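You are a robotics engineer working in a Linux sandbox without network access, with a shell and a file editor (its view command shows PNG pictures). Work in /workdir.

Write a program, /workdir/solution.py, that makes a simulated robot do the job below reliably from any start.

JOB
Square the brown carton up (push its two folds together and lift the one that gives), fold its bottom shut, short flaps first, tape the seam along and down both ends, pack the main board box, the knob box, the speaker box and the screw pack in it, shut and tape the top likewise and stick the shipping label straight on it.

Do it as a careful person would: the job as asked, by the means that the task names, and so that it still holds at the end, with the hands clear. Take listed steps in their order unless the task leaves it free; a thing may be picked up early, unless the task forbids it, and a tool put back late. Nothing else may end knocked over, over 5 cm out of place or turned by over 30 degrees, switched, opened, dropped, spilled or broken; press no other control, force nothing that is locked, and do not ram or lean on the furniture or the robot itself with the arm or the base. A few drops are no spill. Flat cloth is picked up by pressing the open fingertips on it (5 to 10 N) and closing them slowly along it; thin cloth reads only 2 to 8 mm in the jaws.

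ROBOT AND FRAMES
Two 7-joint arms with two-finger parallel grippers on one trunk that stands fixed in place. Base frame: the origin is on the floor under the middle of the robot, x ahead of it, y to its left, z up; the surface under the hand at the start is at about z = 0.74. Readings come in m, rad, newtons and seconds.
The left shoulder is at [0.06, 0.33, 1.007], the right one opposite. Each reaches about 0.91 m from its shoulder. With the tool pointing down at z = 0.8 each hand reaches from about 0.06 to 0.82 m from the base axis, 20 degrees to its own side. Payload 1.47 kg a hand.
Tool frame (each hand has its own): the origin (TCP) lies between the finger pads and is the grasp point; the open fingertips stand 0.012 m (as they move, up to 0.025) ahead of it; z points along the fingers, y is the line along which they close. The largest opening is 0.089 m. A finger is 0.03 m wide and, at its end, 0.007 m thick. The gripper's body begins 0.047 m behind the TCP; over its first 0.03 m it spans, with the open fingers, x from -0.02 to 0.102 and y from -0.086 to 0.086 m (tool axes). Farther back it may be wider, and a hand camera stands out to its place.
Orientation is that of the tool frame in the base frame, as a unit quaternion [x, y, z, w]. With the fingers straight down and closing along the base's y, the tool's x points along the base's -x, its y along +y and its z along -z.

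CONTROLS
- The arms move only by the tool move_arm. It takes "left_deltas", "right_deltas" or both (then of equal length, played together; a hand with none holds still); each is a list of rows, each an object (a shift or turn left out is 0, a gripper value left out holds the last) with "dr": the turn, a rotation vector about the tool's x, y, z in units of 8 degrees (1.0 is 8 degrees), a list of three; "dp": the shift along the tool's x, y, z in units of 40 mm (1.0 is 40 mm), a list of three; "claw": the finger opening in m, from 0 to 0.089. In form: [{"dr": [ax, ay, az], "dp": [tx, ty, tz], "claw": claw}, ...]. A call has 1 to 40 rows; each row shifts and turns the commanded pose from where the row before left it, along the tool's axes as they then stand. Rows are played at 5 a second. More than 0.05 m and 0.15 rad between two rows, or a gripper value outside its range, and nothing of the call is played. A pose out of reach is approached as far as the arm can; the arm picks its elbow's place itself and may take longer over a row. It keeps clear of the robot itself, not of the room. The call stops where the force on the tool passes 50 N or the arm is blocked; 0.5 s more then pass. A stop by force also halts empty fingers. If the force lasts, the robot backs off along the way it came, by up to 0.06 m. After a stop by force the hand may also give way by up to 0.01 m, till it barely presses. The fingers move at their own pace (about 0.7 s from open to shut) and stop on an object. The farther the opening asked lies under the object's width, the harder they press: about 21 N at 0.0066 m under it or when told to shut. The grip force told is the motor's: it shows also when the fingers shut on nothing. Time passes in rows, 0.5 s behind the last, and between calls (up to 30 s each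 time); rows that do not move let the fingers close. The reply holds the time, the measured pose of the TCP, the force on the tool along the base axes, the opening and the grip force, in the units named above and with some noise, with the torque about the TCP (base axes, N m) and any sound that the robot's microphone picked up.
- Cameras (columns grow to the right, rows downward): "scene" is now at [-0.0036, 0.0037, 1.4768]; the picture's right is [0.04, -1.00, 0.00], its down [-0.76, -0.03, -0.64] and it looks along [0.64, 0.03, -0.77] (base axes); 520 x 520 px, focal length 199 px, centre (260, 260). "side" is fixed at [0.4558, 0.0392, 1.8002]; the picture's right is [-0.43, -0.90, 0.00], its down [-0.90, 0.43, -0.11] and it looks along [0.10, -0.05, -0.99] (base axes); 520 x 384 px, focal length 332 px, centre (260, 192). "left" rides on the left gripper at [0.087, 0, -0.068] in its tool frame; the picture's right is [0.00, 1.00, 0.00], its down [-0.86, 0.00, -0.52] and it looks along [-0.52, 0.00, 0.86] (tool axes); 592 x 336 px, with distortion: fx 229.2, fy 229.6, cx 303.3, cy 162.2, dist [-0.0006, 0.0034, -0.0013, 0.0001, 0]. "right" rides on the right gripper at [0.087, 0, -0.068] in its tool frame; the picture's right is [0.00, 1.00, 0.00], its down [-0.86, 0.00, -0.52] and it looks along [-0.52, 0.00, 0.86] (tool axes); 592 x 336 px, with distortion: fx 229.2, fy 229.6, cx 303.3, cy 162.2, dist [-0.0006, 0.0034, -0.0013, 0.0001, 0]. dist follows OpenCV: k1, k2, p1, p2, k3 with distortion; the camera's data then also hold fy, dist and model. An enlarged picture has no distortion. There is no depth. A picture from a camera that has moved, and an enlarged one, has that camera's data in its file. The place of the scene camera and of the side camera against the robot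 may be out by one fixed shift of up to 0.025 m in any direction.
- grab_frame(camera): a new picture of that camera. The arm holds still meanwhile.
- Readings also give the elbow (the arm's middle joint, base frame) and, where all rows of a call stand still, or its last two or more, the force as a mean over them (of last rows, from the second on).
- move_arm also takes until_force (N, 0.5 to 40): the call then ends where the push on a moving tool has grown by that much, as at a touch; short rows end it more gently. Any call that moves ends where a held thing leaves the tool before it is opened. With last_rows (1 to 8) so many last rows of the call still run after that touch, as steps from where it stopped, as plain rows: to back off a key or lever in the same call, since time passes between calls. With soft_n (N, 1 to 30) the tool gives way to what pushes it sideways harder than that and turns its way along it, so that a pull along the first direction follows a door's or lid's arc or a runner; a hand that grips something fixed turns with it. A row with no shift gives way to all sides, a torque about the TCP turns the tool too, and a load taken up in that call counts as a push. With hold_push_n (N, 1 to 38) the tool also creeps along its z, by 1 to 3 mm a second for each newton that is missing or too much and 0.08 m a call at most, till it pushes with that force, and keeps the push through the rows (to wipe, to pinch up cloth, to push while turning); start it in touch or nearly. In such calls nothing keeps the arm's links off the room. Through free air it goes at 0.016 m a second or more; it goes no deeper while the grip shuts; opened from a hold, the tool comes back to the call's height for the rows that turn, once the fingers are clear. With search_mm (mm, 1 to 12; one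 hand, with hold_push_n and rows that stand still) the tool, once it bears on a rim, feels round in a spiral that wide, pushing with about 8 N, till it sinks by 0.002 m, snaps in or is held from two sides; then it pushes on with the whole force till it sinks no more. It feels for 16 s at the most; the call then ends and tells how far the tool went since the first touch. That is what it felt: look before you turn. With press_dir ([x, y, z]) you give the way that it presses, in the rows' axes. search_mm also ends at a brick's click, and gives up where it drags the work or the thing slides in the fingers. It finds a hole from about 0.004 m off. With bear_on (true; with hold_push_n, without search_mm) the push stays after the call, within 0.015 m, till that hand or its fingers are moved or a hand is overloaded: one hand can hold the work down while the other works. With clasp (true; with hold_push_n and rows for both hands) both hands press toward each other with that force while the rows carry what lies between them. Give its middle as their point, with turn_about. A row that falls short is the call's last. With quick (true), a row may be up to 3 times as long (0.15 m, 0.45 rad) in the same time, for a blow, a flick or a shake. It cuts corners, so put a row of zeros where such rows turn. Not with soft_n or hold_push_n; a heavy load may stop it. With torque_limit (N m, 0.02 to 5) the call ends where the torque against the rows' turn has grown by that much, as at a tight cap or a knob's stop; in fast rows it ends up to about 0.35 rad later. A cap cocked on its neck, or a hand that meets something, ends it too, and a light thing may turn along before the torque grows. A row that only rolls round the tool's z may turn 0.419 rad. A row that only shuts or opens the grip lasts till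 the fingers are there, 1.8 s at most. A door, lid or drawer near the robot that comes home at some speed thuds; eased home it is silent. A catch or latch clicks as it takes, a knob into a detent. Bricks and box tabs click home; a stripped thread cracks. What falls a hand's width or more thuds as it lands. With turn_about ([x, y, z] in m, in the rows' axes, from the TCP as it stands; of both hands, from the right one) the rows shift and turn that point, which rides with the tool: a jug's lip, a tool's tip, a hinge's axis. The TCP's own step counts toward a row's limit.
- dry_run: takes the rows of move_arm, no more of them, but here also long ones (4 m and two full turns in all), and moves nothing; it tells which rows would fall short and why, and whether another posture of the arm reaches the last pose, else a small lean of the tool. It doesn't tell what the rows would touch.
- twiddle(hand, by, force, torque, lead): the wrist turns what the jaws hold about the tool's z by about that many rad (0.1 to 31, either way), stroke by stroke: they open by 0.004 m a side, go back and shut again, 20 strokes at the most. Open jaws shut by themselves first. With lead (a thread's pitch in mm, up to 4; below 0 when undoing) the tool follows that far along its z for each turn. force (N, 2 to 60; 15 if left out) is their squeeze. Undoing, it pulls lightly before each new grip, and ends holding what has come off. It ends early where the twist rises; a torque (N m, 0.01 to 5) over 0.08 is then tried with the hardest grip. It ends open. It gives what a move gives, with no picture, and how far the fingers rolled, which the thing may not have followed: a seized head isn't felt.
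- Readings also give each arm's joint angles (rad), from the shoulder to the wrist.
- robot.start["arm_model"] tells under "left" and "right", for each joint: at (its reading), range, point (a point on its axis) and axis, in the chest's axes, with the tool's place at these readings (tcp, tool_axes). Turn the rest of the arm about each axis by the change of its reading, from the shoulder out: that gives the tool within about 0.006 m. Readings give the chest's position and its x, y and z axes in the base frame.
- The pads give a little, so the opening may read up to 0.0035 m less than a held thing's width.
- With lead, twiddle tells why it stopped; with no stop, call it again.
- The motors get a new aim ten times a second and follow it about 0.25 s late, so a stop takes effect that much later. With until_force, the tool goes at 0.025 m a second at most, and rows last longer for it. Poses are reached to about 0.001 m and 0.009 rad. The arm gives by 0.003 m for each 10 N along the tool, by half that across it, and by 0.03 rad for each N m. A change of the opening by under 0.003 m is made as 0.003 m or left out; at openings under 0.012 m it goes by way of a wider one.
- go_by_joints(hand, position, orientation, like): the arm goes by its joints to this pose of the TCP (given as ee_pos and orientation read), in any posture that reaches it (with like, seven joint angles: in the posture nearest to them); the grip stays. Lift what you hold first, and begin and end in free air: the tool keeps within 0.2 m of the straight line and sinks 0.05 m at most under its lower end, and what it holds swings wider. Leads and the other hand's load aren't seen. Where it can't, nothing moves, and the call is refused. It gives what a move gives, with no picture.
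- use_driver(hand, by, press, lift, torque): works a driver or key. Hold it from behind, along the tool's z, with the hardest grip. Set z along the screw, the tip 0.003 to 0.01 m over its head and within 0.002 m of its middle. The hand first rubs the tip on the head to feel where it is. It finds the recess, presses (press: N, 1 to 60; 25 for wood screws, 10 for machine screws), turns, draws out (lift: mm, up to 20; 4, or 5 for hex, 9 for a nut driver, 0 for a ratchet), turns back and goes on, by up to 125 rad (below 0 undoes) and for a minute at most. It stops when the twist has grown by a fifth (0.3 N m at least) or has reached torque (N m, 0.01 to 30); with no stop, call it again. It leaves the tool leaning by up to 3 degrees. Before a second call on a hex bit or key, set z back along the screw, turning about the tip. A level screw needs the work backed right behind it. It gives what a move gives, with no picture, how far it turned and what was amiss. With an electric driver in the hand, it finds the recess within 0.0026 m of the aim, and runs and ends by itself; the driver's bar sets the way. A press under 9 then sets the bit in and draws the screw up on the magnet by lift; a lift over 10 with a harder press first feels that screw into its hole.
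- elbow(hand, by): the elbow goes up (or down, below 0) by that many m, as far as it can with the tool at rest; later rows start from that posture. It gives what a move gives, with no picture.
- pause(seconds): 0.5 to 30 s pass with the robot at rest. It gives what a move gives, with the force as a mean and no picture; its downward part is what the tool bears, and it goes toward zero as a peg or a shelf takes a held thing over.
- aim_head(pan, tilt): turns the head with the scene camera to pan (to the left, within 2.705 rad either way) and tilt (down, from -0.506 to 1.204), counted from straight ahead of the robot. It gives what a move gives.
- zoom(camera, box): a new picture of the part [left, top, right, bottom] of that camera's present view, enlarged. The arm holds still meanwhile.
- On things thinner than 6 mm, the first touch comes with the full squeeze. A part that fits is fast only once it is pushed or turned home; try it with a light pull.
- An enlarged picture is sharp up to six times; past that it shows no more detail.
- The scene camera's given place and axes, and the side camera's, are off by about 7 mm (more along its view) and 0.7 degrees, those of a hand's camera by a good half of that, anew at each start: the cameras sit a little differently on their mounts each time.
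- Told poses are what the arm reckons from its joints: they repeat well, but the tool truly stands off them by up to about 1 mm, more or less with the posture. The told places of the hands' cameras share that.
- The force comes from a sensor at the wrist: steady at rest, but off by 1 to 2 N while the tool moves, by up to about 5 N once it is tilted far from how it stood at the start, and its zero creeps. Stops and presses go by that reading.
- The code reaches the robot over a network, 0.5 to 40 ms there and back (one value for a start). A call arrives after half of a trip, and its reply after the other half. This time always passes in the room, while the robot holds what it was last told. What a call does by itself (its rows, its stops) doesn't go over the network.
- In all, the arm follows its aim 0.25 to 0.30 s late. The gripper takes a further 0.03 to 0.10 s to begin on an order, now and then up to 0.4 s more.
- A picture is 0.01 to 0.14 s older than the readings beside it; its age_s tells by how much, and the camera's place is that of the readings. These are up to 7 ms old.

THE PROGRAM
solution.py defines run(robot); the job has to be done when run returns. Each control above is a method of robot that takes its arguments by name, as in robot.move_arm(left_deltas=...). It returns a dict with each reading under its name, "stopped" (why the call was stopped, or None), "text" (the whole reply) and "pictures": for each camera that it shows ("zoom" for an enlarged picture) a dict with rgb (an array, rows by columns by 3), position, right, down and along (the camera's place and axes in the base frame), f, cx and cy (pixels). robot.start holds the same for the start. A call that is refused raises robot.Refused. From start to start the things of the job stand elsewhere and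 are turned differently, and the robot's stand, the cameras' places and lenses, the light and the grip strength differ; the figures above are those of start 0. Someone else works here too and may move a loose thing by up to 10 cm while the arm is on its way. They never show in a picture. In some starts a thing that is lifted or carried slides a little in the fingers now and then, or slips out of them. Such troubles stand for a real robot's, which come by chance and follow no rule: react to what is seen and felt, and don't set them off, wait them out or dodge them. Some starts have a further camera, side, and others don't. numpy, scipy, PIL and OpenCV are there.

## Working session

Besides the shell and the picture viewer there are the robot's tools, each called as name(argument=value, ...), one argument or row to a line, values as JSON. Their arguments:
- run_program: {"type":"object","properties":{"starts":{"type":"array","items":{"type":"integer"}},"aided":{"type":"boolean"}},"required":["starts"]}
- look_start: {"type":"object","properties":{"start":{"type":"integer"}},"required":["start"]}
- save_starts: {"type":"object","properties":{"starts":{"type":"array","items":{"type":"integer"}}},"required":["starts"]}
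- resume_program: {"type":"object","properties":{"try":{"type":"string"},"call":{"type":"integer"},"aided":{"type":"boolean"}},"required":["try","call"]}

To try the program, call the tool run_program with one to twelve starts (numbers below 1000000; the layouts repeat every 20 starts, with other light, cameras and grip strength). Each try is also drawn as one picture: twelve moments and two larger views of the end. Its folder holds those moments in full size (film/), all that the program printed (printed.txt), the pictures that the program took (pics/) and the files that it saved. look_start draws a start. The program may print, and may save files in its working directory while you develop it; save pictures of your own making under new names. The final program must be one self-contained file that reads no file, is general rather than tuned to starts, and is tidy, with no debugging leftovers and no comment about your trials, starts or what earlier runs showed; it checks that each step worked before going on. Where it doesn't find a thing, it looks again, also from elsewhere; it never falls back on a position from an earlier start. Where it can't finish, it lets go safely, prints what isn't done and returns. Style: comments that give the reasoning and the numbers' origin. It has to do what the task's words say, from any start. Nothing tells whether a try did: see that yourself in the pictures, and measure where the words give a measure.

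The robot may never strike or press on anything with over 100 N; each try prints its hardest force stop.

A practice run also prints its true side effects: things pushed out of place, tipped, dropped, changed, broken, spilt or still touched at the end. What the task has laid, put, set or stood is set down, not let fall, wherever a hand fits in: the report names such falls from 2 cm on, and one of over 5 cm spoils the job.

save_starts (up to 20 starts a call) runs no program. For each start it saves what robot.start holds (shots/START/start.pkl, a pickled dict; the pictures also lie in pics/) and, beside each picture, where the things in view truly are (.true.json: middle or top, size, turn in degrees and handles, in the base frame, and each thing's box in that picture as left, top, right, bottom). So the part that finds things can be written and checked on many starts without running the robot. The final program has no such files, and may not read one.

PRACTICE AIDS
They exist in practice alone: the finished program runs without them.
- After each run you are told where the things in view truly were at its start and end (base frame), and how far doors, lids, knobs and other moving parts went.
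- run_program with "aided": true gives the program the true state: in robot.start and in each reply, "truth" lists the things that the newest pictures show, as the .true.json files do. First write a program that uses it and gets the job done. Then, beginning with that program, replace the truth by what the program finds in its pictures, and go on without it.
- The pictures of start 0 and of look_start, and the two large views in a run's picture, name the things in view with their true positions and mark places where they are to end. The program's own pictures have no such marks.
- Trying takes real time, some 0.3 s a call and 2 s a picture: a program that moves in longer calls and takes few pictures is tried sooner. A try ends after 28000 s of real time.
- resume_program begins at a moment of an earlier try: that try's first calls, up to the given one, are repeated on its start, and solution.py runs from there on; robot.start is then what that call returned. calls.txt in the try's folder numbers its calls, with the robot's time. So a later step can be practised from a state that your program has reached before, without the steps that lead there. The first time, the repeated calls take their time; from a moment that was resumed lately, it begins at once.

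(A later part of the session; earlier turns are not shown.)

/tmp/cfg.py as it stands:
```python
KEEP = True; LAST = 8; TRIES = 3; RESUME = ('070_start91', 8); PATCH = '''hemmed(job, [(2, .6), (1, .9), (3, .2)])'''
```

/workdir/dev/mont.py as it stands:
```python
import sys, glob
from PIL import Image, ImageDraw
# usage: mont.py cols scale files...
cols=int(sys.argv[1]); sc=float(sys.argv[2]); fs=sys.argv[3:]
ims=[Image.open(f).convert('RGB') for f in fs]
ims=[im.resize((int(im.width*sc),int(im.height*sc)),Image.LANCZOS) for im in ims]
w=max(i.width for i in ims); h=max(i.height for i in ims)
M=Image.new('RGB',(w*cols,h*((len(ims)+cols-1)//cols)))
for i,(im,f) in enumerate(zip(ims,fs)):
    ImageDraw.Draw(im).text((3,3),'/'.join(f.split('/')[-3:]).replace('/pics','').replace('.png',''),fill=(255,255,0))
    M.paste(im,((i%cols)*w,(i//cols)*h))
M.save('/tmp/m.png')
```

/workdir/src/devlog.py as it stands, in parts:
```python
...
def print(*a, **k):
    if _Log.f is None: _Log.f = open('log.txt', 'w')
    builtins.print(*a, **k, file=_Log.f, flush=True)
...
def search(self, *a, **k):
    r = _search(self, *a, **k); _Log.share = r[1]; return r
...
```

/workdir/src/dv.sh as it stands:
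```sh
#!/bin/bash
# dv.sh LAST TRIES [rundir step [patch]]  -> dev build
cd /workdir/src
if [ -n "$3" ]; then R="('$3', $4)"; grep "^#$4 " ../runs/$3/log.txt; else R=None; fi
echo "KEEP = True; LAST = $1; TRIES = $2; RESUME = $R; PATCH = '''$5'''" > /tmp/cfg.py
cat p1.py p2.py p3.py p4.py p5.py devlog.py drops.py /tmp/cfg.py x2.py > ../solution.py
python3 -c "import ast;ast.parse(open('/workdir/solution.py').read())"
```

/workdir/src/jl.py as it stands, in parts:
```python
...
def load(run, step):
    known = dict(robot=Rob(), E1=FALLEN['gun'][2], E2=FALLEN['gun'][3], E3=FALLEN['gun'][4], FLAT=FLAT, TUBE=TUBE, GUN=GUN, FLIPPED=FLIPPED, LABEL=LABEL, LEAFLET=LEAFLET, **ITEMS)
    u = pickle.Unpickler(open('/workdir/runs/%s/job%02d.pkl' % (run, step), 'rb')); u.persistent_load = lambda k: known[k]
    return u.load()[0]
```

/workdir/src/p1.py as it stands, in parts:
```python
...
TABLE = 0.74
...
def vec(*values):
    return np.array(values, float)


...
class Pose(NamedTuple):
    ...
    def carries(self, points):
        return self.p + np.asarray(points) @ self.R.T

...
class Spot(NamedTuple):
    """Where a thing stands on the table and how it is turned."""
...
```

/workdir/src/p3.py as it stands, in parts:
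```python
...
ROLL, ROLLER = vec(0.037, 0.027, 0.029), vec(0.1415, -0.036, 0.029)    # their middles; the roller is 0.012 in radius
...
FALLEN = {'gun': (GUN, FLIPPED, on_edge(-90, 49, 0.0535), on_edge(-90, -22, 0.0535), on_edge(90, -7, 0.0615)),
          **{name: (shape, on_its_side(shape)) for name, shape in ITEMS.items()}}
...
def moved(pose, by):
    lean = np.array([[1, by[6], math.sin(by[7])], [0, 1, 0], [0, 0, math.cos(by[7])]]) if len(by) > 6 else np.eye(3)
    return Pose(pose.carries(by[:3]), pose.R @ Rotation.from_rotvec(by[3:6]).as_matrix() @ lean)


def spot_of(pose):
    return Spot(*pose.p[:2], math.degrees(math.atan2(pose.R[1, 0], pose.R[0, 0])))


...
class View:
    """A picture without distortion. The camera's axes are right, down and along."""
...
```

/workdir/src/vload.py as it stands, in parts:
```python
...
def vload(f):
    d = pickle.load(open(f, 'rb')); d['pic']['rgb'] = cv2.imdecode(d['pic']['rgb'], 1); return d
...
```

View /tmp/m.png

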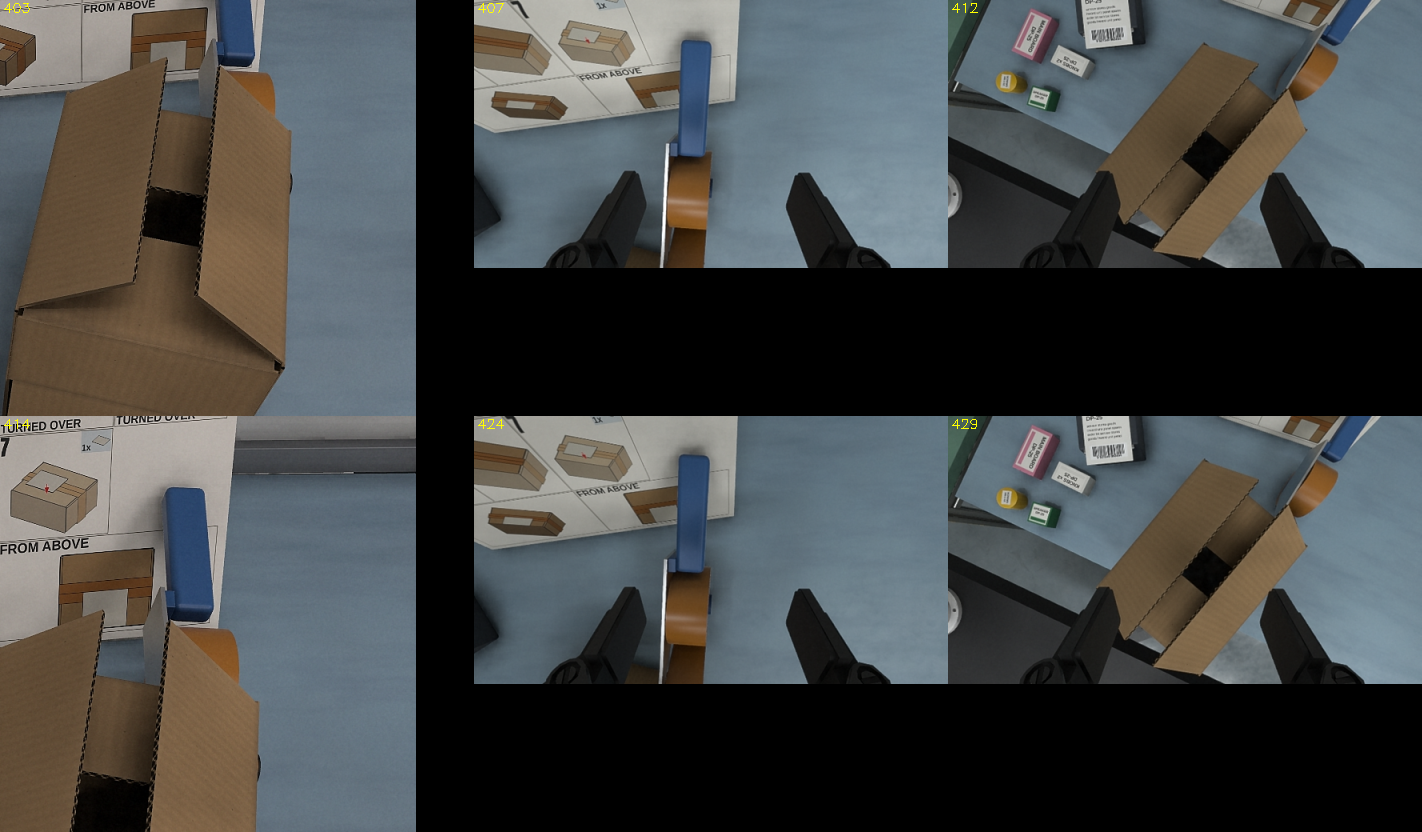

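```bash
cd /workdir/src; sed -n 1,330p p3.py; cat vload.py jl.py
```

```text
# ---------------------------------------------------------------- things

# A colour is log(R/B), 2 log(G/sqrt(RB)) and a little of log brightness, each less the table's.
# Shade, exposure and a camera's colour cast drop out of the first two.
BROWN, ORANGE, BLUE = vec(0.74, 0.06, 0), vec(1.35, 0.26, 0), vec(-0.6, -0.03, 0)
WHITE, PINK, GREEN, YELLOW = vec(0.24, -0.05, 0), vec(0.47, -0.61, 0), vec(-0.08, 0.92, 0), vec(1.7, 1.04, 0)
PAPER, DARK = vec(0.19, -0.02, 0.05), vec(0.1, -0.05, -0.13)

# How far a fit may go from its first guess: shifts along x, y and z, turns about them, and leans of y and z toward x.
ON_TABLE = vec(0.05, 0.05, 0, 0, 0, 0.5, 0, 0)
IN_HAND = vec(0.01, 0.002, 0.01, 0, 0, 0, 0, 0)
FLOATING, SKEWED, LEANING = (ON_TABLE + np.eye(8)[i] * spread for i, spread in ((2, 0.05), (6, 0.03), (7, 0.5)))


def box(x, y, z):
    """The corners of a box; a single number stands for plus and minus that."""
    return block(*[(-v, v) if np.isscalar(v) else v for v in (x, y, z)])


def drum(x, y, radius, z):
    return np.array([vec(x, y, level) + radius * heading(a) for a in range(0, 360, 15) for level in z])


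class Shape(NamedTuple):
    """What a thing looks like, in its own frame, whose origin is on the table."""
    colour: np.ndarray
    parts: tuple            # convex parts whose common outline is looked for
    period: float = 180     # it looks the same when turned by this
    vague: tuple = ()       # parts of uncertain place that may hide some of that outline
    bulk: tuple = ()        # parts of other colours, which only count as obstacles
    ground: np.ndarray = vec(0, 0, 0)    # the colour that it is seen against
    give: np.ndarray = ON_TABLE
    slope: float = 0
    rest: Pose = Pose(0 * X, np.eye(3))    # for a thing that has tumbled, where its usual frame is

    @property
    def size(self):
        return np.ptp(np.vstack(self.parts), axis=0)

    @property
    def corners(self):
        return np.vstack(self.parts + self.bulk)

    def solids(self, spot):
        upright = [part - self.slope * part[:, 2:] * X for part in self.parts + self.vague + self.bulk]
        return [Solid(Spot(*spot.pose.carries((low + high) / 2)[:2], spot.yaw), (*(high - low)[:2], high[2]), self.slope)
                for low, high in ((part.min(0), part.max(0)) for part in upright)]


# Sizes are measured on the things. An item's long side is its x.
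ITEMS = {'main board box': Shape(PINK, (box(0.0525, 0.026, (0, 0.026)),)),
         'knob box': Shape(WHITE, (box(0.039, 0.021, (0, 0.028)),)),
         'speaker box': Shape(GREEN, (box(0.023, 0.023, (0, 0.03)),), 90),
         'screw pack': Shape(YELLOW, (drum(0, 0, 0.023, (0, 0.033)),), 15)}


def on_its_side(shape):
    _, width, height = shape.size
    return Shape(shape.colour, (shape.parts[0][:, (0, 2, 1)] + (0, -height / 2, width / 2),))


# The tape gun lies on its side. Its x runs from the handle to the roller, along the handle's middle.
GUN = Shape(BLUE, (box((-0.15, -0.025), 0.0102, (0.0145, 0.0435)), drum(0.037, 0.027, 0.0357, (0.0545,))), 360,
            bulk=(drum(0.037, 0.027, 0.0535, (0, 0.057)), box((0.03, 0.154), (-0.048, 0.005), (0, 0.058))))
ROLL, ROLLER = vec(0.037, 0.027, 0.029), vec(0.1415, -0.036, 0.029)    # their middles; the roller is 0.012 in radius
HUB = Shape(BLUE, (drum(0.0385, 0.0255, 0.0357, (0.0566,)),), ground=ORANGE, give=IN_HAND)    # as seen from close by

# The gun is held just behind its roll, where its weight twists the grip least.
GUN_GRASP, HANDLE = Pose(vec(-0.04, 0, 0.038), frame(-Z, X)), 0.021

# Plate up, it rests tilted onto its handle's end, and the plate hides the front of the handle and most of the hub.
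FLIP = Pose(vec(-0.002, 0, 0.056), rot(Y, -4) @ rot(X, 180))
FLIPPED = Shape(BLUE, (FLIP.carries(box((-0.15, -0.04), 0.0102, (0.0145, 0.0435))),
                       FLIP.carries([p for p in drum(0.037, 0.027, 0.0357, (0.003,)) if p[1] > 0.04])), 360,
                vague=(FLIP.carries(box((-0.037, 0.08), (-0.015, 0.041), (0,))),),
                bulk=tuple(map(FLIP.carries, GUN.bulk)), rest=FLIP)


def on_edge(roll, pitch, height):
    """The gun with its roll upright, and the roll's middle so high over the origin."""
    rest = placing(ROLL, Z * height, rot(Y, pitch) @ rot(X, roll))
    return Shape(BLUE, (rest.carries(GUN.parts[0]),), 360, bulk=tuple(map(rest.carries, GUN.bulk)), rest=rest)


# The ways in which a thing may lie after a fall. On edge, the gun rests on any two of its roll, roller and handle.
FALLEN = {'gun': (GUN, FLIPPED, on_edge(-90, 49, 0.0535), on_edge(-90, -22, 0.0535), on_edge(90, -7, 0.0615)),
          **{name: (shape, on_its_side(shape)) for name, shape in ITEMS.items()}}

# The label lies on the feeder and stands out over its front; x points from its front to its back.
LABEL = Shape(PAPER, (box(0.057, 0.046, (0.075,)),), 360, bulk=(box((-0.033, 0.085), 0.06, (0, 0.075)),), ground=DARK)

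# The leaflet leans back from its lower edge. Only its lower part is seen against the table.
SLOPE = 0.51
LEAFLET = Shape(WHITE, (np.vstack([box((SLOPE * z,), 0.21, (z,)) for z in (0, 0.118)]),), 360,
                vague=(np.vstack([box((SLOPE * z,), 0.21, (z,)) for z in (0.108, 0.265)]),
                       box((0.01, 0.193), 0.21, (0, 0.003))),
                bulk=(np.vstack([box((SLOPE * z, SLOPE * z + 0.1), 0.21, (z,)) for z in (0, 0.265)]),), slope=SLOPE)

# The carton's x runs along its long walls. LONG and WIDE are half its outside, WALL is its height.
LONG, WIDE, WALL, FLAP = 0.119, 0.0935, 0.096, 0.092
END = WALL / 2 + FLAP
# The rim's height over the table: standing on the top flaps, and on the shut bottom. FLOOR is the floor's inside.
UPENDED, UPRIGHT, FLOOR = 0.187, 0.098, 0.008

# Flat, its origin is the middle of the long wall that lies on the table, and the fold at -x is a little raised.
FLAT = Shape(BROWN, (box(0.113, END, (0, 0.003)), box((-0.293, -0.067), END, (0.0105, 0.0135)),
                     np.vstack([box((0.113,), END - 0.004, (0.0065,)), box((-0.063,), END - 0.004, (0.0135,))]),
                     np.vstack([box((-0.117,), END - 0.004, (0,)), box((-0.293,), END - 0.004, (0.007,))]),
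                     np.vstack([box((0.115,), WALL / 2, (0, 0.0065)), box((-0.295,), WALL / 2, (0.007, 0.0135))])), 360)
TUBE = Shape(BROWN, (box(LONG - 0.004, END, (0, 2 * WIDE)), box(LONG, END - 0.008, (0.004, 2 * WIDE - 0.004))),
             give=LEANING)
STUCK_LABEL = Shape(PAPER, (box(0.057, 0.046, (UPRIGHT + 0.002,)),), ground=BROWN)


def standing(rim, shut=False):
    """The carton with its rim so high over the table."""
    flaps = () if shut else (box(LONG + 0.004, WIDE + 0.004, (rim + 0.004, rim + FLAP)),)
    walls = (box(LONG - 0.004, WIDE, (0.001, rim + 0.003 * shut)), box(LONG, WIDE - 0.004, (0.008, rim - 0.002)))
    return Shape(BROWN, walls, vague=flaps, give=SKEWED)


# ---------------------------------------------------------------- seeing

def moved(pose, by):
    lean = np.array([[1, by[6], math.sin(by[7])], [0, 1, 0], [0, 0, math.cos(by[7])]]) if len(by) > 6 else np.eye(3)
    return Pose(pose.carries(by[:3]), pose.R @ Rotation.from_rotvec(by[3:6]).as_matrix() @ lean)


def spot_of(pose):
    return Spot(*pose.p[:2], math.degrees(math.atan2(pose.R[1, 0], pose.R[0, 0])))


def sample(image, uv):
    return cv2.remap(image, np.float32(uv - 0.5), None, cv2.INTER_LINEAR, borderMode=cv2.BORDER_REPLICATE)


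class Edges(NamedTuple):
    """Points on a thing's outline, and where the picture shows its edge beside each."""
    local: np.ndarray
    normals: np.ndarray
    seen: np.ndarray
    sharp: np.ndarray

    def misfit(self, view, pose):
        return ((view.project(pose.carries(self.local)) - self.seen) * self.normals).sum(1)


class View:
    """A picture without distortion. The camera's axes are right, down and along."""

    def __init__(self, picture):
        self.told = self.camera = Pose(vec(*picture['position']),
                                       np.column_stack([picture[k] for k in ('right', 'down', 'along')]))
        self.f, self.centre = picture['f'], vec(picture['cx'], picture['cy'])
        self.size = vec(*picture['rgb'].shape[1::-1])
        r, g, b = np.log(cv2.GaussianBlur(np.float32(picture['rgb']), (0, 0), 0.7) + 4).transpose(2, 0, 1)
        self.colours = np.dstack([r - b, 2 * g - r - b, 0.05 * (r + g + b)])

    def project(self, points):
        local = (points - self.camera.p) @ self.camera.R
        return self.centre + self.f * local[..., :2] / np.maximum(local[..., 2:], 0.01)

    def onto(self, uv, z):
        """Where the rays through these pixels meet the level z."""
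        rays = np.hstack([(uv - self.centre) / self.f, np.ones((len(uv), 1))]) @ self.camera.R.T
        return self.camera.p + rays * (z - self.camera.p[2]) / rays[:, 2:]

    def shows(self, uv):
        return ((uv > 4) & (uv < self.size - 4)).all(-1)

    def scale(self, point):
        """Pixels to a metre, at this point."""
        return self.f / np.linalg.norm(point - self.camera.p)

    def likeness(self, colour, ground=vec(0, 0, 0)):
        apart = np.linalg.norm((self.colours - colour)[..., :2], axis=2)
        return np.float32(np.clip(1.15 - apart / np.linalg.norm(colour - ground), 0, 1))

    def depth(self, shape, point):
        """How far each pixel's colour lies along the way from the ground's to the thing's, with print closed over."""
        way, width = shape.colour - shape.ground, 2 * int(0.003 * self.scale(point)) + 1
        depth = np.float32(np.clip((self.colours - shape.ground) @ way / (way @ way), -0.1, 1.15))
        return cv2.morphologyEx(depth, cv2.MORPH_CLOSE, np.ones((width, width)))

    def outline(self, shape, pose):
        """Points every few pixels along the visible outline, in the thing's frame, with their outward normals."""
        hulls = []
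        for part in shape.parts + shape.vague:
            uv = self.project(pose.carries(part))
            order = cv2.convexHull(np.float32(uv), returnPoints=False)[:, 0]
            sides = np.roll(uv[order], -1, 0) - uv[order]
            lengths = np.linalg.norm(sides, axis=1)
            hulls.append((part[order], uv[order], sides[:, ::-1] * (1, -1) / lengths[:, None], lengths))
        local, normals = [], []
        for corners, _, outward, lengths in hulls[:len(shape.parts)]:
            for a, b, normal, count in zip(corners, np.roll(corners, -1, 0), outward, np.minimum(lengths // 5 + 1, 60)):
                local += [a + (b - a) * (k + 0.5) / count for k in range(int(count))]
                normals += [normal] * int(count)
        local, normals = np.array(local), np.array(normals)
        beside = self.project(pose.carries(local)) + 0.5 * normals
        free = self.shows(beside)
        for _, corners, outward, _ in hulls:
            free &= ((beside[:, None] - corners) * outward).sum(2).max(1) > 0
        return local[free], normals[free]

    def edges(self, shape, pose, reach, depth):
        """Looks across the outline, by reach either way, for the step from the thing's colour to the ground's."""
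        local, normals = self.outline(shape, pose)
        if len(local) < 10:
            return None
        uv, span = self.project(pose.carries(local)), max(reach * self.scale(pose.p), 3)
        across = np.arange(-span - 3, span + 3, 0.25)
        profiles = sample(depth, uv[:, None] + across[:, None] * normals[:, None])
        slope = np.arange(-12, 13) * np.exp(-(np.arange(-12, 13) / 7) ** 2)
        steps = cv2.filter2D(profiles, -1, -2 * slope[None] / abs(slope).sum())
        best = (steps * (1 - 0.5 * abs(across) / span) * (abs(across) <= span)).argmax(1)
        return Edges(local, normals, uv + across[best, None] * normals, steps[np.arange(len(best)), best] > 0.2)

    def fit(self, shape, guess):
        """Moves the outline onto the picture's edges. Returns the pose and the share of the outline borne out."""
        depth, give, by = self.depth(shape, guess.p), shape.give, np.zeros(8)
        for reach in np.geomspace(min(shape.size[:2].min() / 3, 0.04), 0.003, 5):
            edges = self.edges(shape, moved(guess, by * give), reach, depth)
            if edges is None:
                return guess, 0
            slack = max(reach * self.scale(guess.p) / 4, 0.7)
            by = least_squares(lambda t: np.append(edges.misfit(self, moved(guess, t * give)) * edges.sharp / slack, t),
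                               by, loss='cauchy', max_nfev=12).x
        pose = moved(guess, by * give)
        near = abs(edges.misfit(self, pose)) < max(0.0025 * self.scale(pose.p), 1.5)
        inside = sample(self.likeness(shape.colour, shape.ground), (edges.seen - 2 * edges.normals)[None])[0]
        plausible = abs(by[6]) < 5    # a box that is allowed to be very skew fits from any side
        return pose, np.mean(near & edges.sharp & (inside > 0.35)) * plausible

    def search(self, shape, around, radius, yaws, allowed=lambda spot: True):
        """The best fit within radius of around. Unless the thing is plainly there, fits start where a stencil of the
        outline best matches the colour."""
        fits = [self.fit(shape, around.pose)]
        if fits[0][1] > 0.92 and spot_of(fits[0][0]).matches(around, 0.02, 10) and allowed(spot_of(fits[0][0])):
            return fits[0]
        cell, level = shape.size[:2].min() / 12, TABLE + np.vstack(shape.parts)[:, 2].mean()
        rim = int(np.linalg.norm(np.vstack(shape.parts), axis=1).max() / cell) + 4
        steps = np.arange(-int(radius / cell) - rim, int(radius / cell) + rim + 1) * cell
        grid = np.dstack([*np.meshgrid(around[0] + steps, around[1] + steps), np.full((len(steps),) * 2, level)])
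        uv = self.project(grid)
        alike = self.likeness(shape.colour, shape.ground) * self.depth(shape, around.pose.p).clip(0, 1)
        plan = np.float32(sample(alike, uv) * self.shows(uv))
        matches = []
        for yaw in yaws:
            stencil = np.zeros((2 * rim + 1,) * 2, np.float32)
            for part in shape.parts + shape.vague:
                shadow = self.onto(self.project(Spot(*around[:2], yaw).pose.carries(part)), level) - around.pose.p
                cv2.fillConvexPoly(stencil, cv2.convexHull(np.int32(np.round(shadow[:, :2] / cell + rim))), 1)
            border = cv2.dilate(stencil, np.ones((5, 5))) - stencil
            matches.append(cv2.matchTemplate(plan, stencil / stencil.sum() - border / border.sum(), cv2.TM_CCORR))
        matches = np.array(matches)
        while len(fits) < 7 and matches.max() > 0.06:
            turn, row, column = np.unravel_index(matches.argmax(), matches.shape)
            matches[:, max(row - 5, 0):row + 6, max(column - 5, 0):column + 6] = 0
            fits.append(self.fit(shape, Spot(*grid[row + rim, column + rim, :2], yaws[turn]).pose))
        return max([fit for fit in fits if allowed(spot_of(fit[0]))], key=lambda fit: fit[1], default=(None, 0))

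    def table_colour(self):
        """The table fills a good third of the work area, and but for the gun's handle nothing there is bluer."""
        uv = self.project(block(np.arange(0.45, 0.7, 0.01), np.arange(-0.6, 0.35, 0.01), (TABLE,)))
        colours = sample(self.colours, uv[None, self.shows(uv)])[0]
        ranked = colours[colours[:, 0].argsort()]
        return np.median(ranked[len(ranked) // 10:len(ranked) // 3], 0)


def calibrate(views, guess):
    """Finds how each camera sits on its mount from (camera, view) pairs of the flat carton.

    A hand camera's errors change sides when the hand is turned round, so the views together fix the carton's
    place; the carton in turn fixes the scene camera. The spreads are those stated for the cameras."""
    cameras = ('scene',) + HANDS
    spread = np.concatenate([[0.02] * 3, [0.01] * 3] + [[0.003] * 3, [0.005] * 3] * 2 + [ON_TABLE])

    def place(t):
        mounts = dict(zip(cameras, (t * spread)[:18].reshape(3, 6)))
        for camera, view in views:
            view.camera = moved(view.told, mounts[camera])
        return mounts, moved(guess, (t * spread)[18:])

    # Each view is first fitted alone, so that its edges are the right ones whatever its camera's error.
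    sights = []
    for _, view in views:
        pose = view.fit(FLAT._replace(give=vec(0.01, 0.01, 0.02, 0.02, 0.02, 0.02, 0, 0)), view.fit(FLAT, guess)[0])[0]
        sights.append((view, view.edges(FLAT, pose, 0.003, view.depth(FLAT, pose.p))))
    if any(edges is None for _, edges in sights):
        return None, None, 1

    def misfits(t):
        pose = place(t)[1]
        return np.concatenate([edges.misfit(view, pose)[edges.sharp] / view.scale(pose.p) for view, edges in sights])

    def weighed(t):
        """The points share the errors of the carton's model, so each counts as good to 3 mm only, stray ones for less."""
        off = misfits(t)
        return np.append(off / 0.003 / (1 + (off / 0.0003) ** 2) ** 0.25, t)

    t = least_squares(weighed, np.zeros(len(spread))).x
    return (*place(t), np.median(abs(misfits(t))))
import pickle, glob, cv2, numpy as np
def vload(f):
    d = pickle.load(open(f, 'rb')); d['pic']['rgb'] = cv2.imdecode(d['pic']['rgb'], 1); return d
def montage(ims, cols, f='/tmp/m.png', scale=1, names=None):
    ims = [cv2.resize(i, None, fx=scale, fy=scale, interpolation=cv2.INTER_AREA if scale < 1 else cv2.INTER_CUBIC) if scale != 1 else i.copy() for i in ims]
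    w = max(i.shape[1] for i in ims); h = max(i.shape[0] for i in ims)
    M = np.zeros((h * ((len(ims) + cols - 1) // cols), w * cols, 3), np.uint8)
    for k, i in enumerate(ims):
        if i.ndim == 2: i = np.dstack([i] * 3)
        i = np.ascontiguousarray(i)
        if names: cv2.putText(i, str(names[k]), (3, 12), 0, 0.45, (255, 255, 0))
        M[k // cols * h:k // cols * h + i.shape[0], k % cols * w:k % cols * w + i.shape[1]] = i
    cv2.imwrite(f, M[..., ::-1])
# jl.py: load a pickled job offline:  from jl import *; job = load('048_start0', 9)
import sys, types, pickle, builtins
_g = globals()
for _f in 'p1 p2 p3 p4 p5 p6'.split(): exec(compile(open('/workdir/src/%s.py' % _f).read(), _f + '.py', 'exec'), _g)
np.set_printoptions(precision=3, suppress=True, linewidth=200)
sys.modules['sol'] = sys.modules[__name__]
class Rob:
    class Refused(Exception): pass
def load(run, step):
    known = dict(robot=Rob(), E1=FALLEN['gun'][2], E2=FALLEN['gun'][3], E3=FALLEN['gun'][4], FLAT=FLAT, TUBE=TUBE, GUN=GUN, FLIPPED=FLIPPED, LABEL=LABEL, LEAFLET=LEAFLET, **ITEMS)
    u = pickle.Unpickler(open('/workdir/runs/%s/job%02d.pkl' % (run, step), 'rb')); u.persistent_load = lambda k: known[k]
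    return u.load()[0]
```

```bash
cd /workdir/src; cat devlog.py | sed -n 1,200p | grep -n "pkl\|def look\|share" | head -20; cat > e1.py <<'E'
from jl import *
from vload import *
job = load('074_start91', 82); sc = job.scene
def getview(n, cam):
    d = vload('/workdir/runs/074_start91/v%03d.pkl' % n); v = View(d['pic']); v.camera = moved(v.told, sc.mounts[cam]); v.colours -= sc.tints[cam]; return v, d
ims = []
for n, cam in ((403, 'scene'), (407, 'right'), (412, 'right'), (414, 'scene')):
    v, d = getview(n, cam)
    for i, sh in enumerate(FALLEN['gun']):
        p, s = v.search(sh, Spot(0.7, -0.34, 170), 0.25, np.arange(0, 360, 10))
        print(n, i, None if p is None else np.round(spot_of(p), 3), round(s, 2))
E
OMP_NUM_THREADS=1 python3 e1.py
```

```text
50:            pickle.dump(d, open('v%03d.pkl' % _Log.n, 'wb'))
65:    r = _search(self, *a, **k); _Log.share = r[1]; return r
68:def look(self, name, shape, around, radius, camera='scene', *a, **k):
73:    print('  look', _Log.n, name, camera, 'NONE' if pose is None else np.round(self.spots[name], 3), '%.2f' % _Log.share, e, state(_Log.truth) if name == 'carton' else '')
403 0 [ 0.95  -0.375 -4.042] 0.64
403 1 [ 0.963 -0.377 -2.139] 0.59
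403 2 [  0.711  -0.321 -33.747] 0.54
403 3 [  0.738  -0.333 164.312] 0.71
403 4 [  0.742  -0.349 169.076] 0.85
407 0 [  0.886  -0.329 138.292] 0.18
407 1 [  0.734  -0.325 175.552] 0.33
407 2 [  0.692  -0.32  172.853] 0.45
407 3 [ 0.941 -0.333 -8.422] 0.51
407 4 [ 0.941 -0.337 -4.451] 0.51
412 0 [ 0.917 -0.383 -8.386] 0.62
412 1 [   0.772   -0.376 -177.657] 0.31
412 2 [  0.728  -0.315 -29.844] 0.46
412 3 [  0.702  -0.329 163.798] 0.78
412 4 [  0.713  -0.347 168.779] 0.87
414 0 [  0.814  -0.358 171.046] 0.26
414 1 [  0.83   -0.379 177.505] 0.41
414 2 [  0.712  -0.32  -29.862] 0.46
414 3 [  0.818  -0.347 164.704] 0.75
414 4 [  0.812  -0.361 169.511] 0.78
```

```bash
cd /workdir/src; cat > e2.py <<'E'
exec(open('e1.py').read().split('ims = []')[0])
def ray(v, uv):
    r = np.append((vec(*uv) - v.centre) / v.f, 1) @ v.camera.R.T; return v.camera.p, r / np.linalg.norm(r)
def tri(a, b):
    (p, r), (q, s) = a, b; t = np.linalg.lstsq(np.column_stack([r, -s]), q - p, rcond=None)[0]; return (p + r * t[0] + q + s * t[1]) / 2, np.linalg.norm(p + r * t[0] - q - s * t[1])
v7, _ = getview(407, 'right'); v14, _ = getview(414, 'scene')
print(tri(ray(v7, ((696 - 474) / .8, 42 / .8)), ray(v14, (185 / .8, (490 - 416) / .8))))
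print(tri(ray(v7, ((692 - 474) / .8, 154 / .8)), ray(v14, (194 / .8, (617 - 416) / .8))))
for i, sh in enumerate(FALLEN['gun']): print(i, sh.rest.carries(np.array([[-0.15, 0, 0.029], [-0.025, 0, 0.029], ROLL, ROLLER])).round(3).tolist())
print(sc.spots['leaflet'], TABLE)
E
OMP_NUM_THREADS=1 python3 e2.py
```

```text
(array([ 0.837, -0.332,  0.869]), np.float64(0.0002278127799093414))
(array([ 0.714, -0.322,  0.834]), np.float64(0.0031779084546731677))
0 [[-0.15, 0.0, 0.029], [-0.025, 0.0, 0.029], [0.037, 0.027, 0.029], [0.142, -0.036, 0.029]]
1 [[-0.15, -0.0, 0.017], [-0.025, -0.0, 0.025], [0.037, -0.027, 0.03], [0.141, 0.036, 0.037]]
2 [[-0.102, -0.0, 0.212], [-0.02, -0.0, 0.118], [0.0, 0.0, 0.054], [0.116, -0.0, 0.016]]
3 [[-0.183, -0.0, 0.008], [-0.068, -0.0, 0.055], [0.0, 0.0, 0.054], [0.073, -0.0, 0.151]]
4 [[-0.182, -0.0, 0.012], [-0.058, -0.0, 0.027], [0.0, 0.0, 0.062], [0.111, -0.0, 0.012]]
Spot(x=np.float64(0.7680827589131756), y=np.float64(-0.17683555006906373), yaw=4.104365825028964) 0.74
```

```bash
cd /workdir/runs/071_start111; ls pics | grep png | tail -14; python3 ../../dev/mont.py 3 0.7 $(ls pics/*.png | tail -4) film/$(ls film | tail -1); ls film
```

```text
525_zoom.png
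526_zoom.png
527_zoom.png
532_zoom.png
534_zoom.png
540_zoom.png
541_zoom.png
545_zoom.png
551_zoom.png
552_zoom.png
556_zoom.png
562_zoom.png
563_zoom.png
568_zoom.png
00_0s.png
01_35s.png
02_77s.png
03_144s.png
04_183s.png
05_274s.png
06_346s.png
07_482s.png
08_599s.png
09_825s.png
10_965s.png
11_1084s.png
```

View /tmp/m.png

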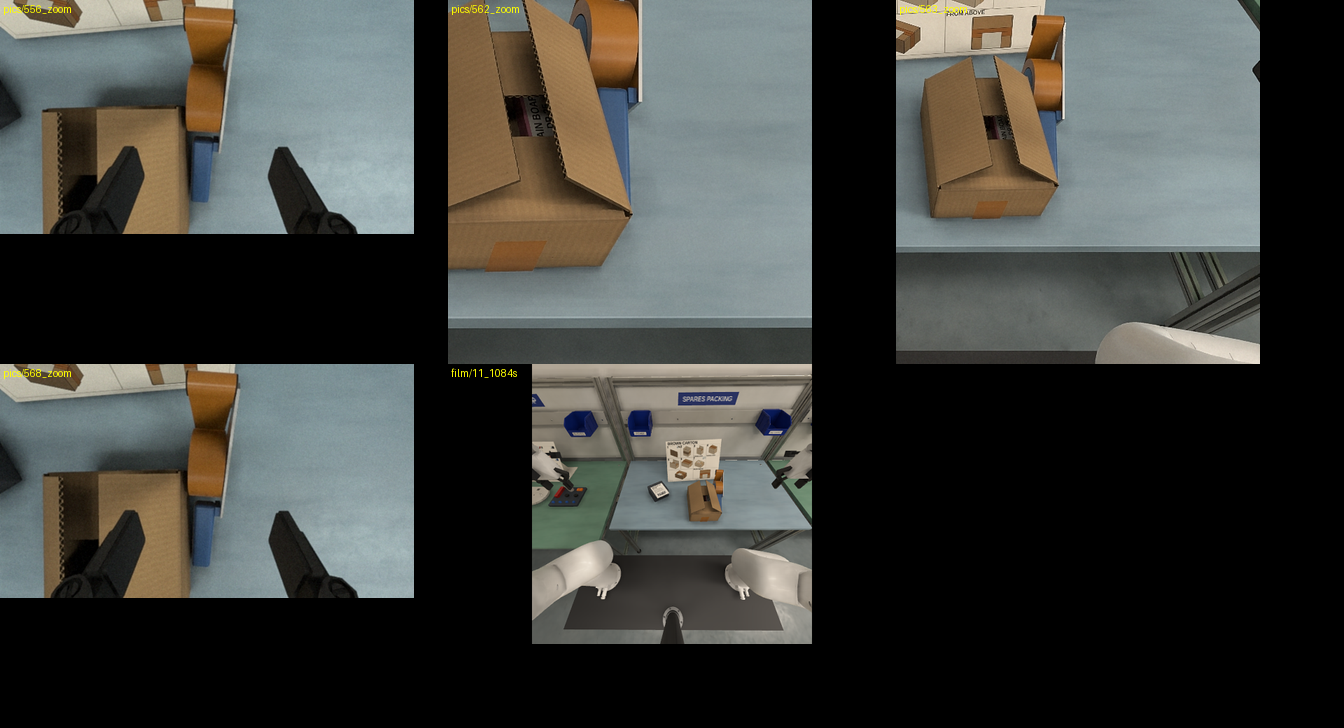

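```bash
cd /workdir/src; ./dv.sh 30 5
```

```text
(no output)
```

run_program(
  starts=[111],
  aided=true,
)

```text
start 111: the program ran to its end; ended at 1153 s after 563 calls; force stops 0; side effects: none; picture: runs/075_start111/film.png
truly, at the start (base frame, m): brown carton middle [0.467, -0.184, 0.742], turned -81.0 degrees; main board box middle [0.401, 0.021, 0.753], turned -3.0 degrees; brown carton inside top [0.426, -0.19, 0.833], turned -81.0 degrees; knob box middle [0.482, 0.156, 0.754], turned -1.0 degrees; speaker box middle [0.378, 0.182, 0.755], turned -172.0 degrees; screw pack middle [0.698, -0.109, 0.756], turned 134.0 degrees; shipping label middle [0.587, 0.092, 0.815], turned -59.0 degrees; label feeder middle [0.609, 0.106, 0.777], turned -59.0 degrees; brown carton left bottom flap middle [0.375, -0.173, 0.749], turned to 0.0 degrees (shut 90.0, open 0.0); brown carton front bottom flap middle [0.375, -0.198, 0.742], turned to 0.0 degrees (shut 90.0, open 0.0); brown carton left wall middle [0.464, -0.159, 0.749], turned to 2.0 degrees (shut 90.0, open 0.0); brown carton back bottom flap middle [0.402, -0.376, 0.752], turned to 0.0 degrees (shut 90.0, open 0.0); brown carton back wall middle [0.495, -0.361, 0.752], turned to 178.0 degrees (shut 90.0, open 0.0); brown carton left top flap middle [0.552, -0.145, 0.749], turned to 0.0 degrees (shut 90.0, open 0.0); brown carton front top flap middle [0.56, -0.169, 0.742], turned to 0.0 degrees (shut 90.0, open 0.0); brown carton back top flap middle [0.588, -0.347, 0.752], turned to 0.0 degrees (shut 90.0, open 0.0)
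truly, at the end (base frame, m): brown carton middle [0.503, -0.298, 0.79], turned -179.0 degrees; main board box middle [0.556, -0.268, 0.76], turned -88.0 degrees; brown carton inside top [0.502, -0.206, 0.748], turned -179.0 degrees; knob box middle [0.451, -0.275, 0.761], turned -90.0 degrees; speaker box middle [0.536, -0.194, 0.762], turned 1.0 degrees; screw pack middle [0.464, -0.197, 0.764], turned 119.0 degrees; shipping label middle [0.497, -0.167, 0.841], turned -90.0 degrees; brown carton front top flap middle [0.502, -0.252, 0.838], turned to 90.1 degrees (shut 90.0, open 0.0); brown carton right top flap middle [0.429, -0.206, 0.834], turned to 89.9 degrees (shut 90.0, open 0.0); brown carton right wall middle [0.384, -0.207, 0.79], turned to 89.3 degrees (shut 90.0, open 0.0); brown carton back top flap middle [0.499, -0.16, 0.838], turned to 90.1 degrees (shut 90.0, open 0.0); brown carton left top flap middle [0.572, -0.206, 0.834], turned to 89.9 degrees (shut 90.0, open 0.0); blue tape gun middle [0.622, -0.572, 0.769], turned 15.0 degrees; brown carton front bottom flap middle [0.502, -0.252, 0.742], turned to 90.0 degrees (shut 90.0, open 0.0)
truly, parts that move: brown carton left bottom flap turns from 90 (shut) to 0 (open) degrees: 0 at the start, 0 to 113.6 on the way, 89.7 at the end; brown carton front bottom flap turns from 90 (shut) to 0 (open) degrees: 0 at the start, -0.1 to 90.3 on the way, 90 at the end; brown carton left wall turns from 90 (shut) to 0 (open) degrees: 2 at the start, 2 to 135 on the way, 89.3 at the end; brown carton back bottom flap turns from 90 (shut) to 0 (open) degrees: 0 at the start, -0.1 to 90.3 on the way, 90 at the end; brown carton back wall turns from 90 (shut) to 0 (open) degrees: 178 at the start, 45 to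 178 on the way, 90.7 at the end; brown carton left top flap turns from 90 (shut) to 0 (open) degrees: 0 at the start, 0 to 112.2 on the way, 89.9 at the end; brown carton front top flap turns from 90 (shut) to 0 (open) degrees: 0 at the start, -0.1 to 90.3 on the way, 90.1 at the end; brown carton back top flap turns from 90 (shut) to 0 (open) degrees: 0 at the start, -1.4 to 90.3 on the way, 90.1 at the end
```

```bash
cd /workdir; grep -E "^(#1[89]|#2|LIES|HEMMED|RECOV|TROUBLE|shove|drag|could|END|Trace)|!!" runs/075_start111/log.txt | cut -c1-230; awk '/^#19/,/^#20/' runs/075_start111/log.txt | grep -v "   roll" | cut -c1-170 | head -50
```

```text
#2 square the carton up: call 76 t=138 cpu=51
   !! call 117 move_arm ['stopped in row 4 (left hand): the held thing left the tool; the commanded pose is now the measured one']
   !! call 208 move_arm ['stopped in row 1 (left hand): the held thing left the tool; the commanded pose is now the measured one']
   !! call 232 move_arm ['heard: snap']
#18 fold the other long flap of the top in: call 431 t=895 cpu=114
#19 tape the top: call 442 t=927 cpu=115
   !! call 481 move_arm ['stopped in row 1 (left hand): the held thing left the tool; the commanded pose is now the measured one']
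   !! call 504 move_arm ['heard: snap']
#20 put the tape gun back: call 510 t=1056 cpu=124
#21 peel the label off: call 518 t=1078 cpu=125
#22 lay the label on: call 531 t=1105 cpu=131
#23 rub the label down: call 544 t=1128 cpu=133
END call 563 t=1153 cpu=134 ([0.503, -0.298, 0.79], -179.0, 90) btf=90.1 fbf=90.0 ftf=90.1 ltf=89.9 rtf=89.9 rw=89.3
#19 tape the top: call 442 t=927 cpu=115
  look 444 gun scene [ 0.628 -0.589 15.319] 0.97  
  look 445 carton scene [  0.497  -0.204 180.644] 0.93 err -3.5 0.5 -0.4 ([0.503, -0.297, 0.79], -179.0, 90) bbf=90.0 btf=52.8 bw=90.8 ftf=51.7 lbf=89.7 ltf=88.1 lw=89.2 
   joints 446 left [ 0.4  0.7  1.   1.3 -0.8  1.3 -1.7] t=938
seam -0.004924144492640337
  look 451 carton scene [  0.497  -0.204 180.506] 0.72 err -3.6 0.8 -0.5 ([0.502, -0.297, 0.79], -179.0, 90) bbf=90.0 btf=90.3 bw=90.8 fbf=90.0 ftf=90.3 lbf=89.7 ltf=90.0
   joints 452 right [ 0.   0.5 -0.6  1.6  0.3  1.1 -1. ] t=951
  look 456 gun right [ 0.628 -0.587 15.138] 0.89 err -1.5 0.9 0.1 
    held 460 gun [ 0.1 16.4 29.6] tilt 0 0 yaw -0
    held 461 gun [ 0.6 17.4 29.4] tilt 90 90 yaw 0
    held 462 gun [ 0.4 17.  29.2] tilt 90 90 yaw -1
    held 463 gun [ 0.4 17.  29.1] tilt 90 90 yaw -1
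    held 464 gun [ 0.4 17.  29.1] tilt 90 90 yaw -1
in hand 0.0006 -0.0002 1.0 0.0006
    held 465 gun [-0.7 17.9 28.9] tilt 90 90 yaw -0
    held 466 gun [-0.3 17.5 29.9] tilt 90 90 yaw -0
    held 467 gun [ 0.2 18.1 30.2] tilt 90 90 yaw -0
    held 468 gun [ 0.3 17.2 29. ] tilt 90 90 yaw -1
    held 469 gun [-0.6 17.4 30.1] tilt 90 90 yaw -1
    held 470 gun [-0.7 17.2 30. ] tilt 90 90 yaw -1
    held 471 gun [ 0.1 18.4 29.5] tilt 90 90 yaw -1
    held 472 gun [ 0.1 18.3 29.1] tilt 90 90 yaw -0
    held 473 gun [ 0.  17.8 29.3] tilt 90 90 yaw -1
    held 474 gun [ 0.3 17.6 29.4] tilt 90 90 yaw -1
    held 475 gun [ 0.3 17.6 29.3] tilt 90 90 yaw -1
    held 476 gun [ 0.3 17.6 29.3] tilt 90 90 yaw -1
in hand -0.0006 -0.0006 1.0 0.0001
    held 477 gun [ 0.6 18.2 29.1] tilt 90 90 yaw -0
    held 478 gun [ 0.7 17.9 29.2] tilt 90 90 yaw -1
    held 479 gun [ 0.9 17.5 29.9] tilt 90 90 yaw -1
    held 480 gun [ 0.8 18.3 29.5] tilt 90 90 yaw -24
    held 481 gun [ 0.6 18.3 29.6] tilt 90 90 yaw -4
   !! call 481 move_arm ['stopped in row 1 (left hand): the held thing left the tool; the commanded pose is now the measured one']
    held 482 gun [ 0.8 18.1 29.1] tilt 90 90 yaw -17
    held 483 gun [ 0.9 18.1 29.3] tilt 90 90 yaw -17
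    held 484 gun [ 0.8 18.  29.5] tilt 90 90 yaw -19
    held 485 gun [ 0.9 18.2 29.3] tilt 90 90 yaw -18
    held 486 gun [ 1.1 17.5 29.5] tilt 90 90 yaw -20
    held 487 gun [ 0.2 17.9 29.6] tilt 90 90 yaw 0
    held 488 gun [ 0.3 18.1 29.7] tilt 90 90 yaw -1
    held 489 gun [ 0.6 17.3 29.4] tilt 90 90 yaw -0
    held 490 gun [ 1.1 17.8 28.9] tilt 90 90 yaw -1
    held 491 gun [ 1.2 17.7 29.1] tilt 90 90 yaw 0
    held 492 gun [ 0.4 18.  29. ] tilt 90 90 yaw 0
    held 493 gun [ 0.3 17.4 29.2] tilt 90 90 yaw 0
    held 494 gun [ 0.3 17.4 29.2] tilt 90 90 yaw 0
in hand -0.0006 -0.0004 1.0 -0.0005
    held 495 gun [ 1.  17.5 29.8] tilt 90 90 yaw 0
    held 496 gun [ 1.5 17.6 29.9] tilt 90 90 yaw 0
    held 497 gun [ 1.4 17.1 29.2] tilt 90 90 yaw 0
```

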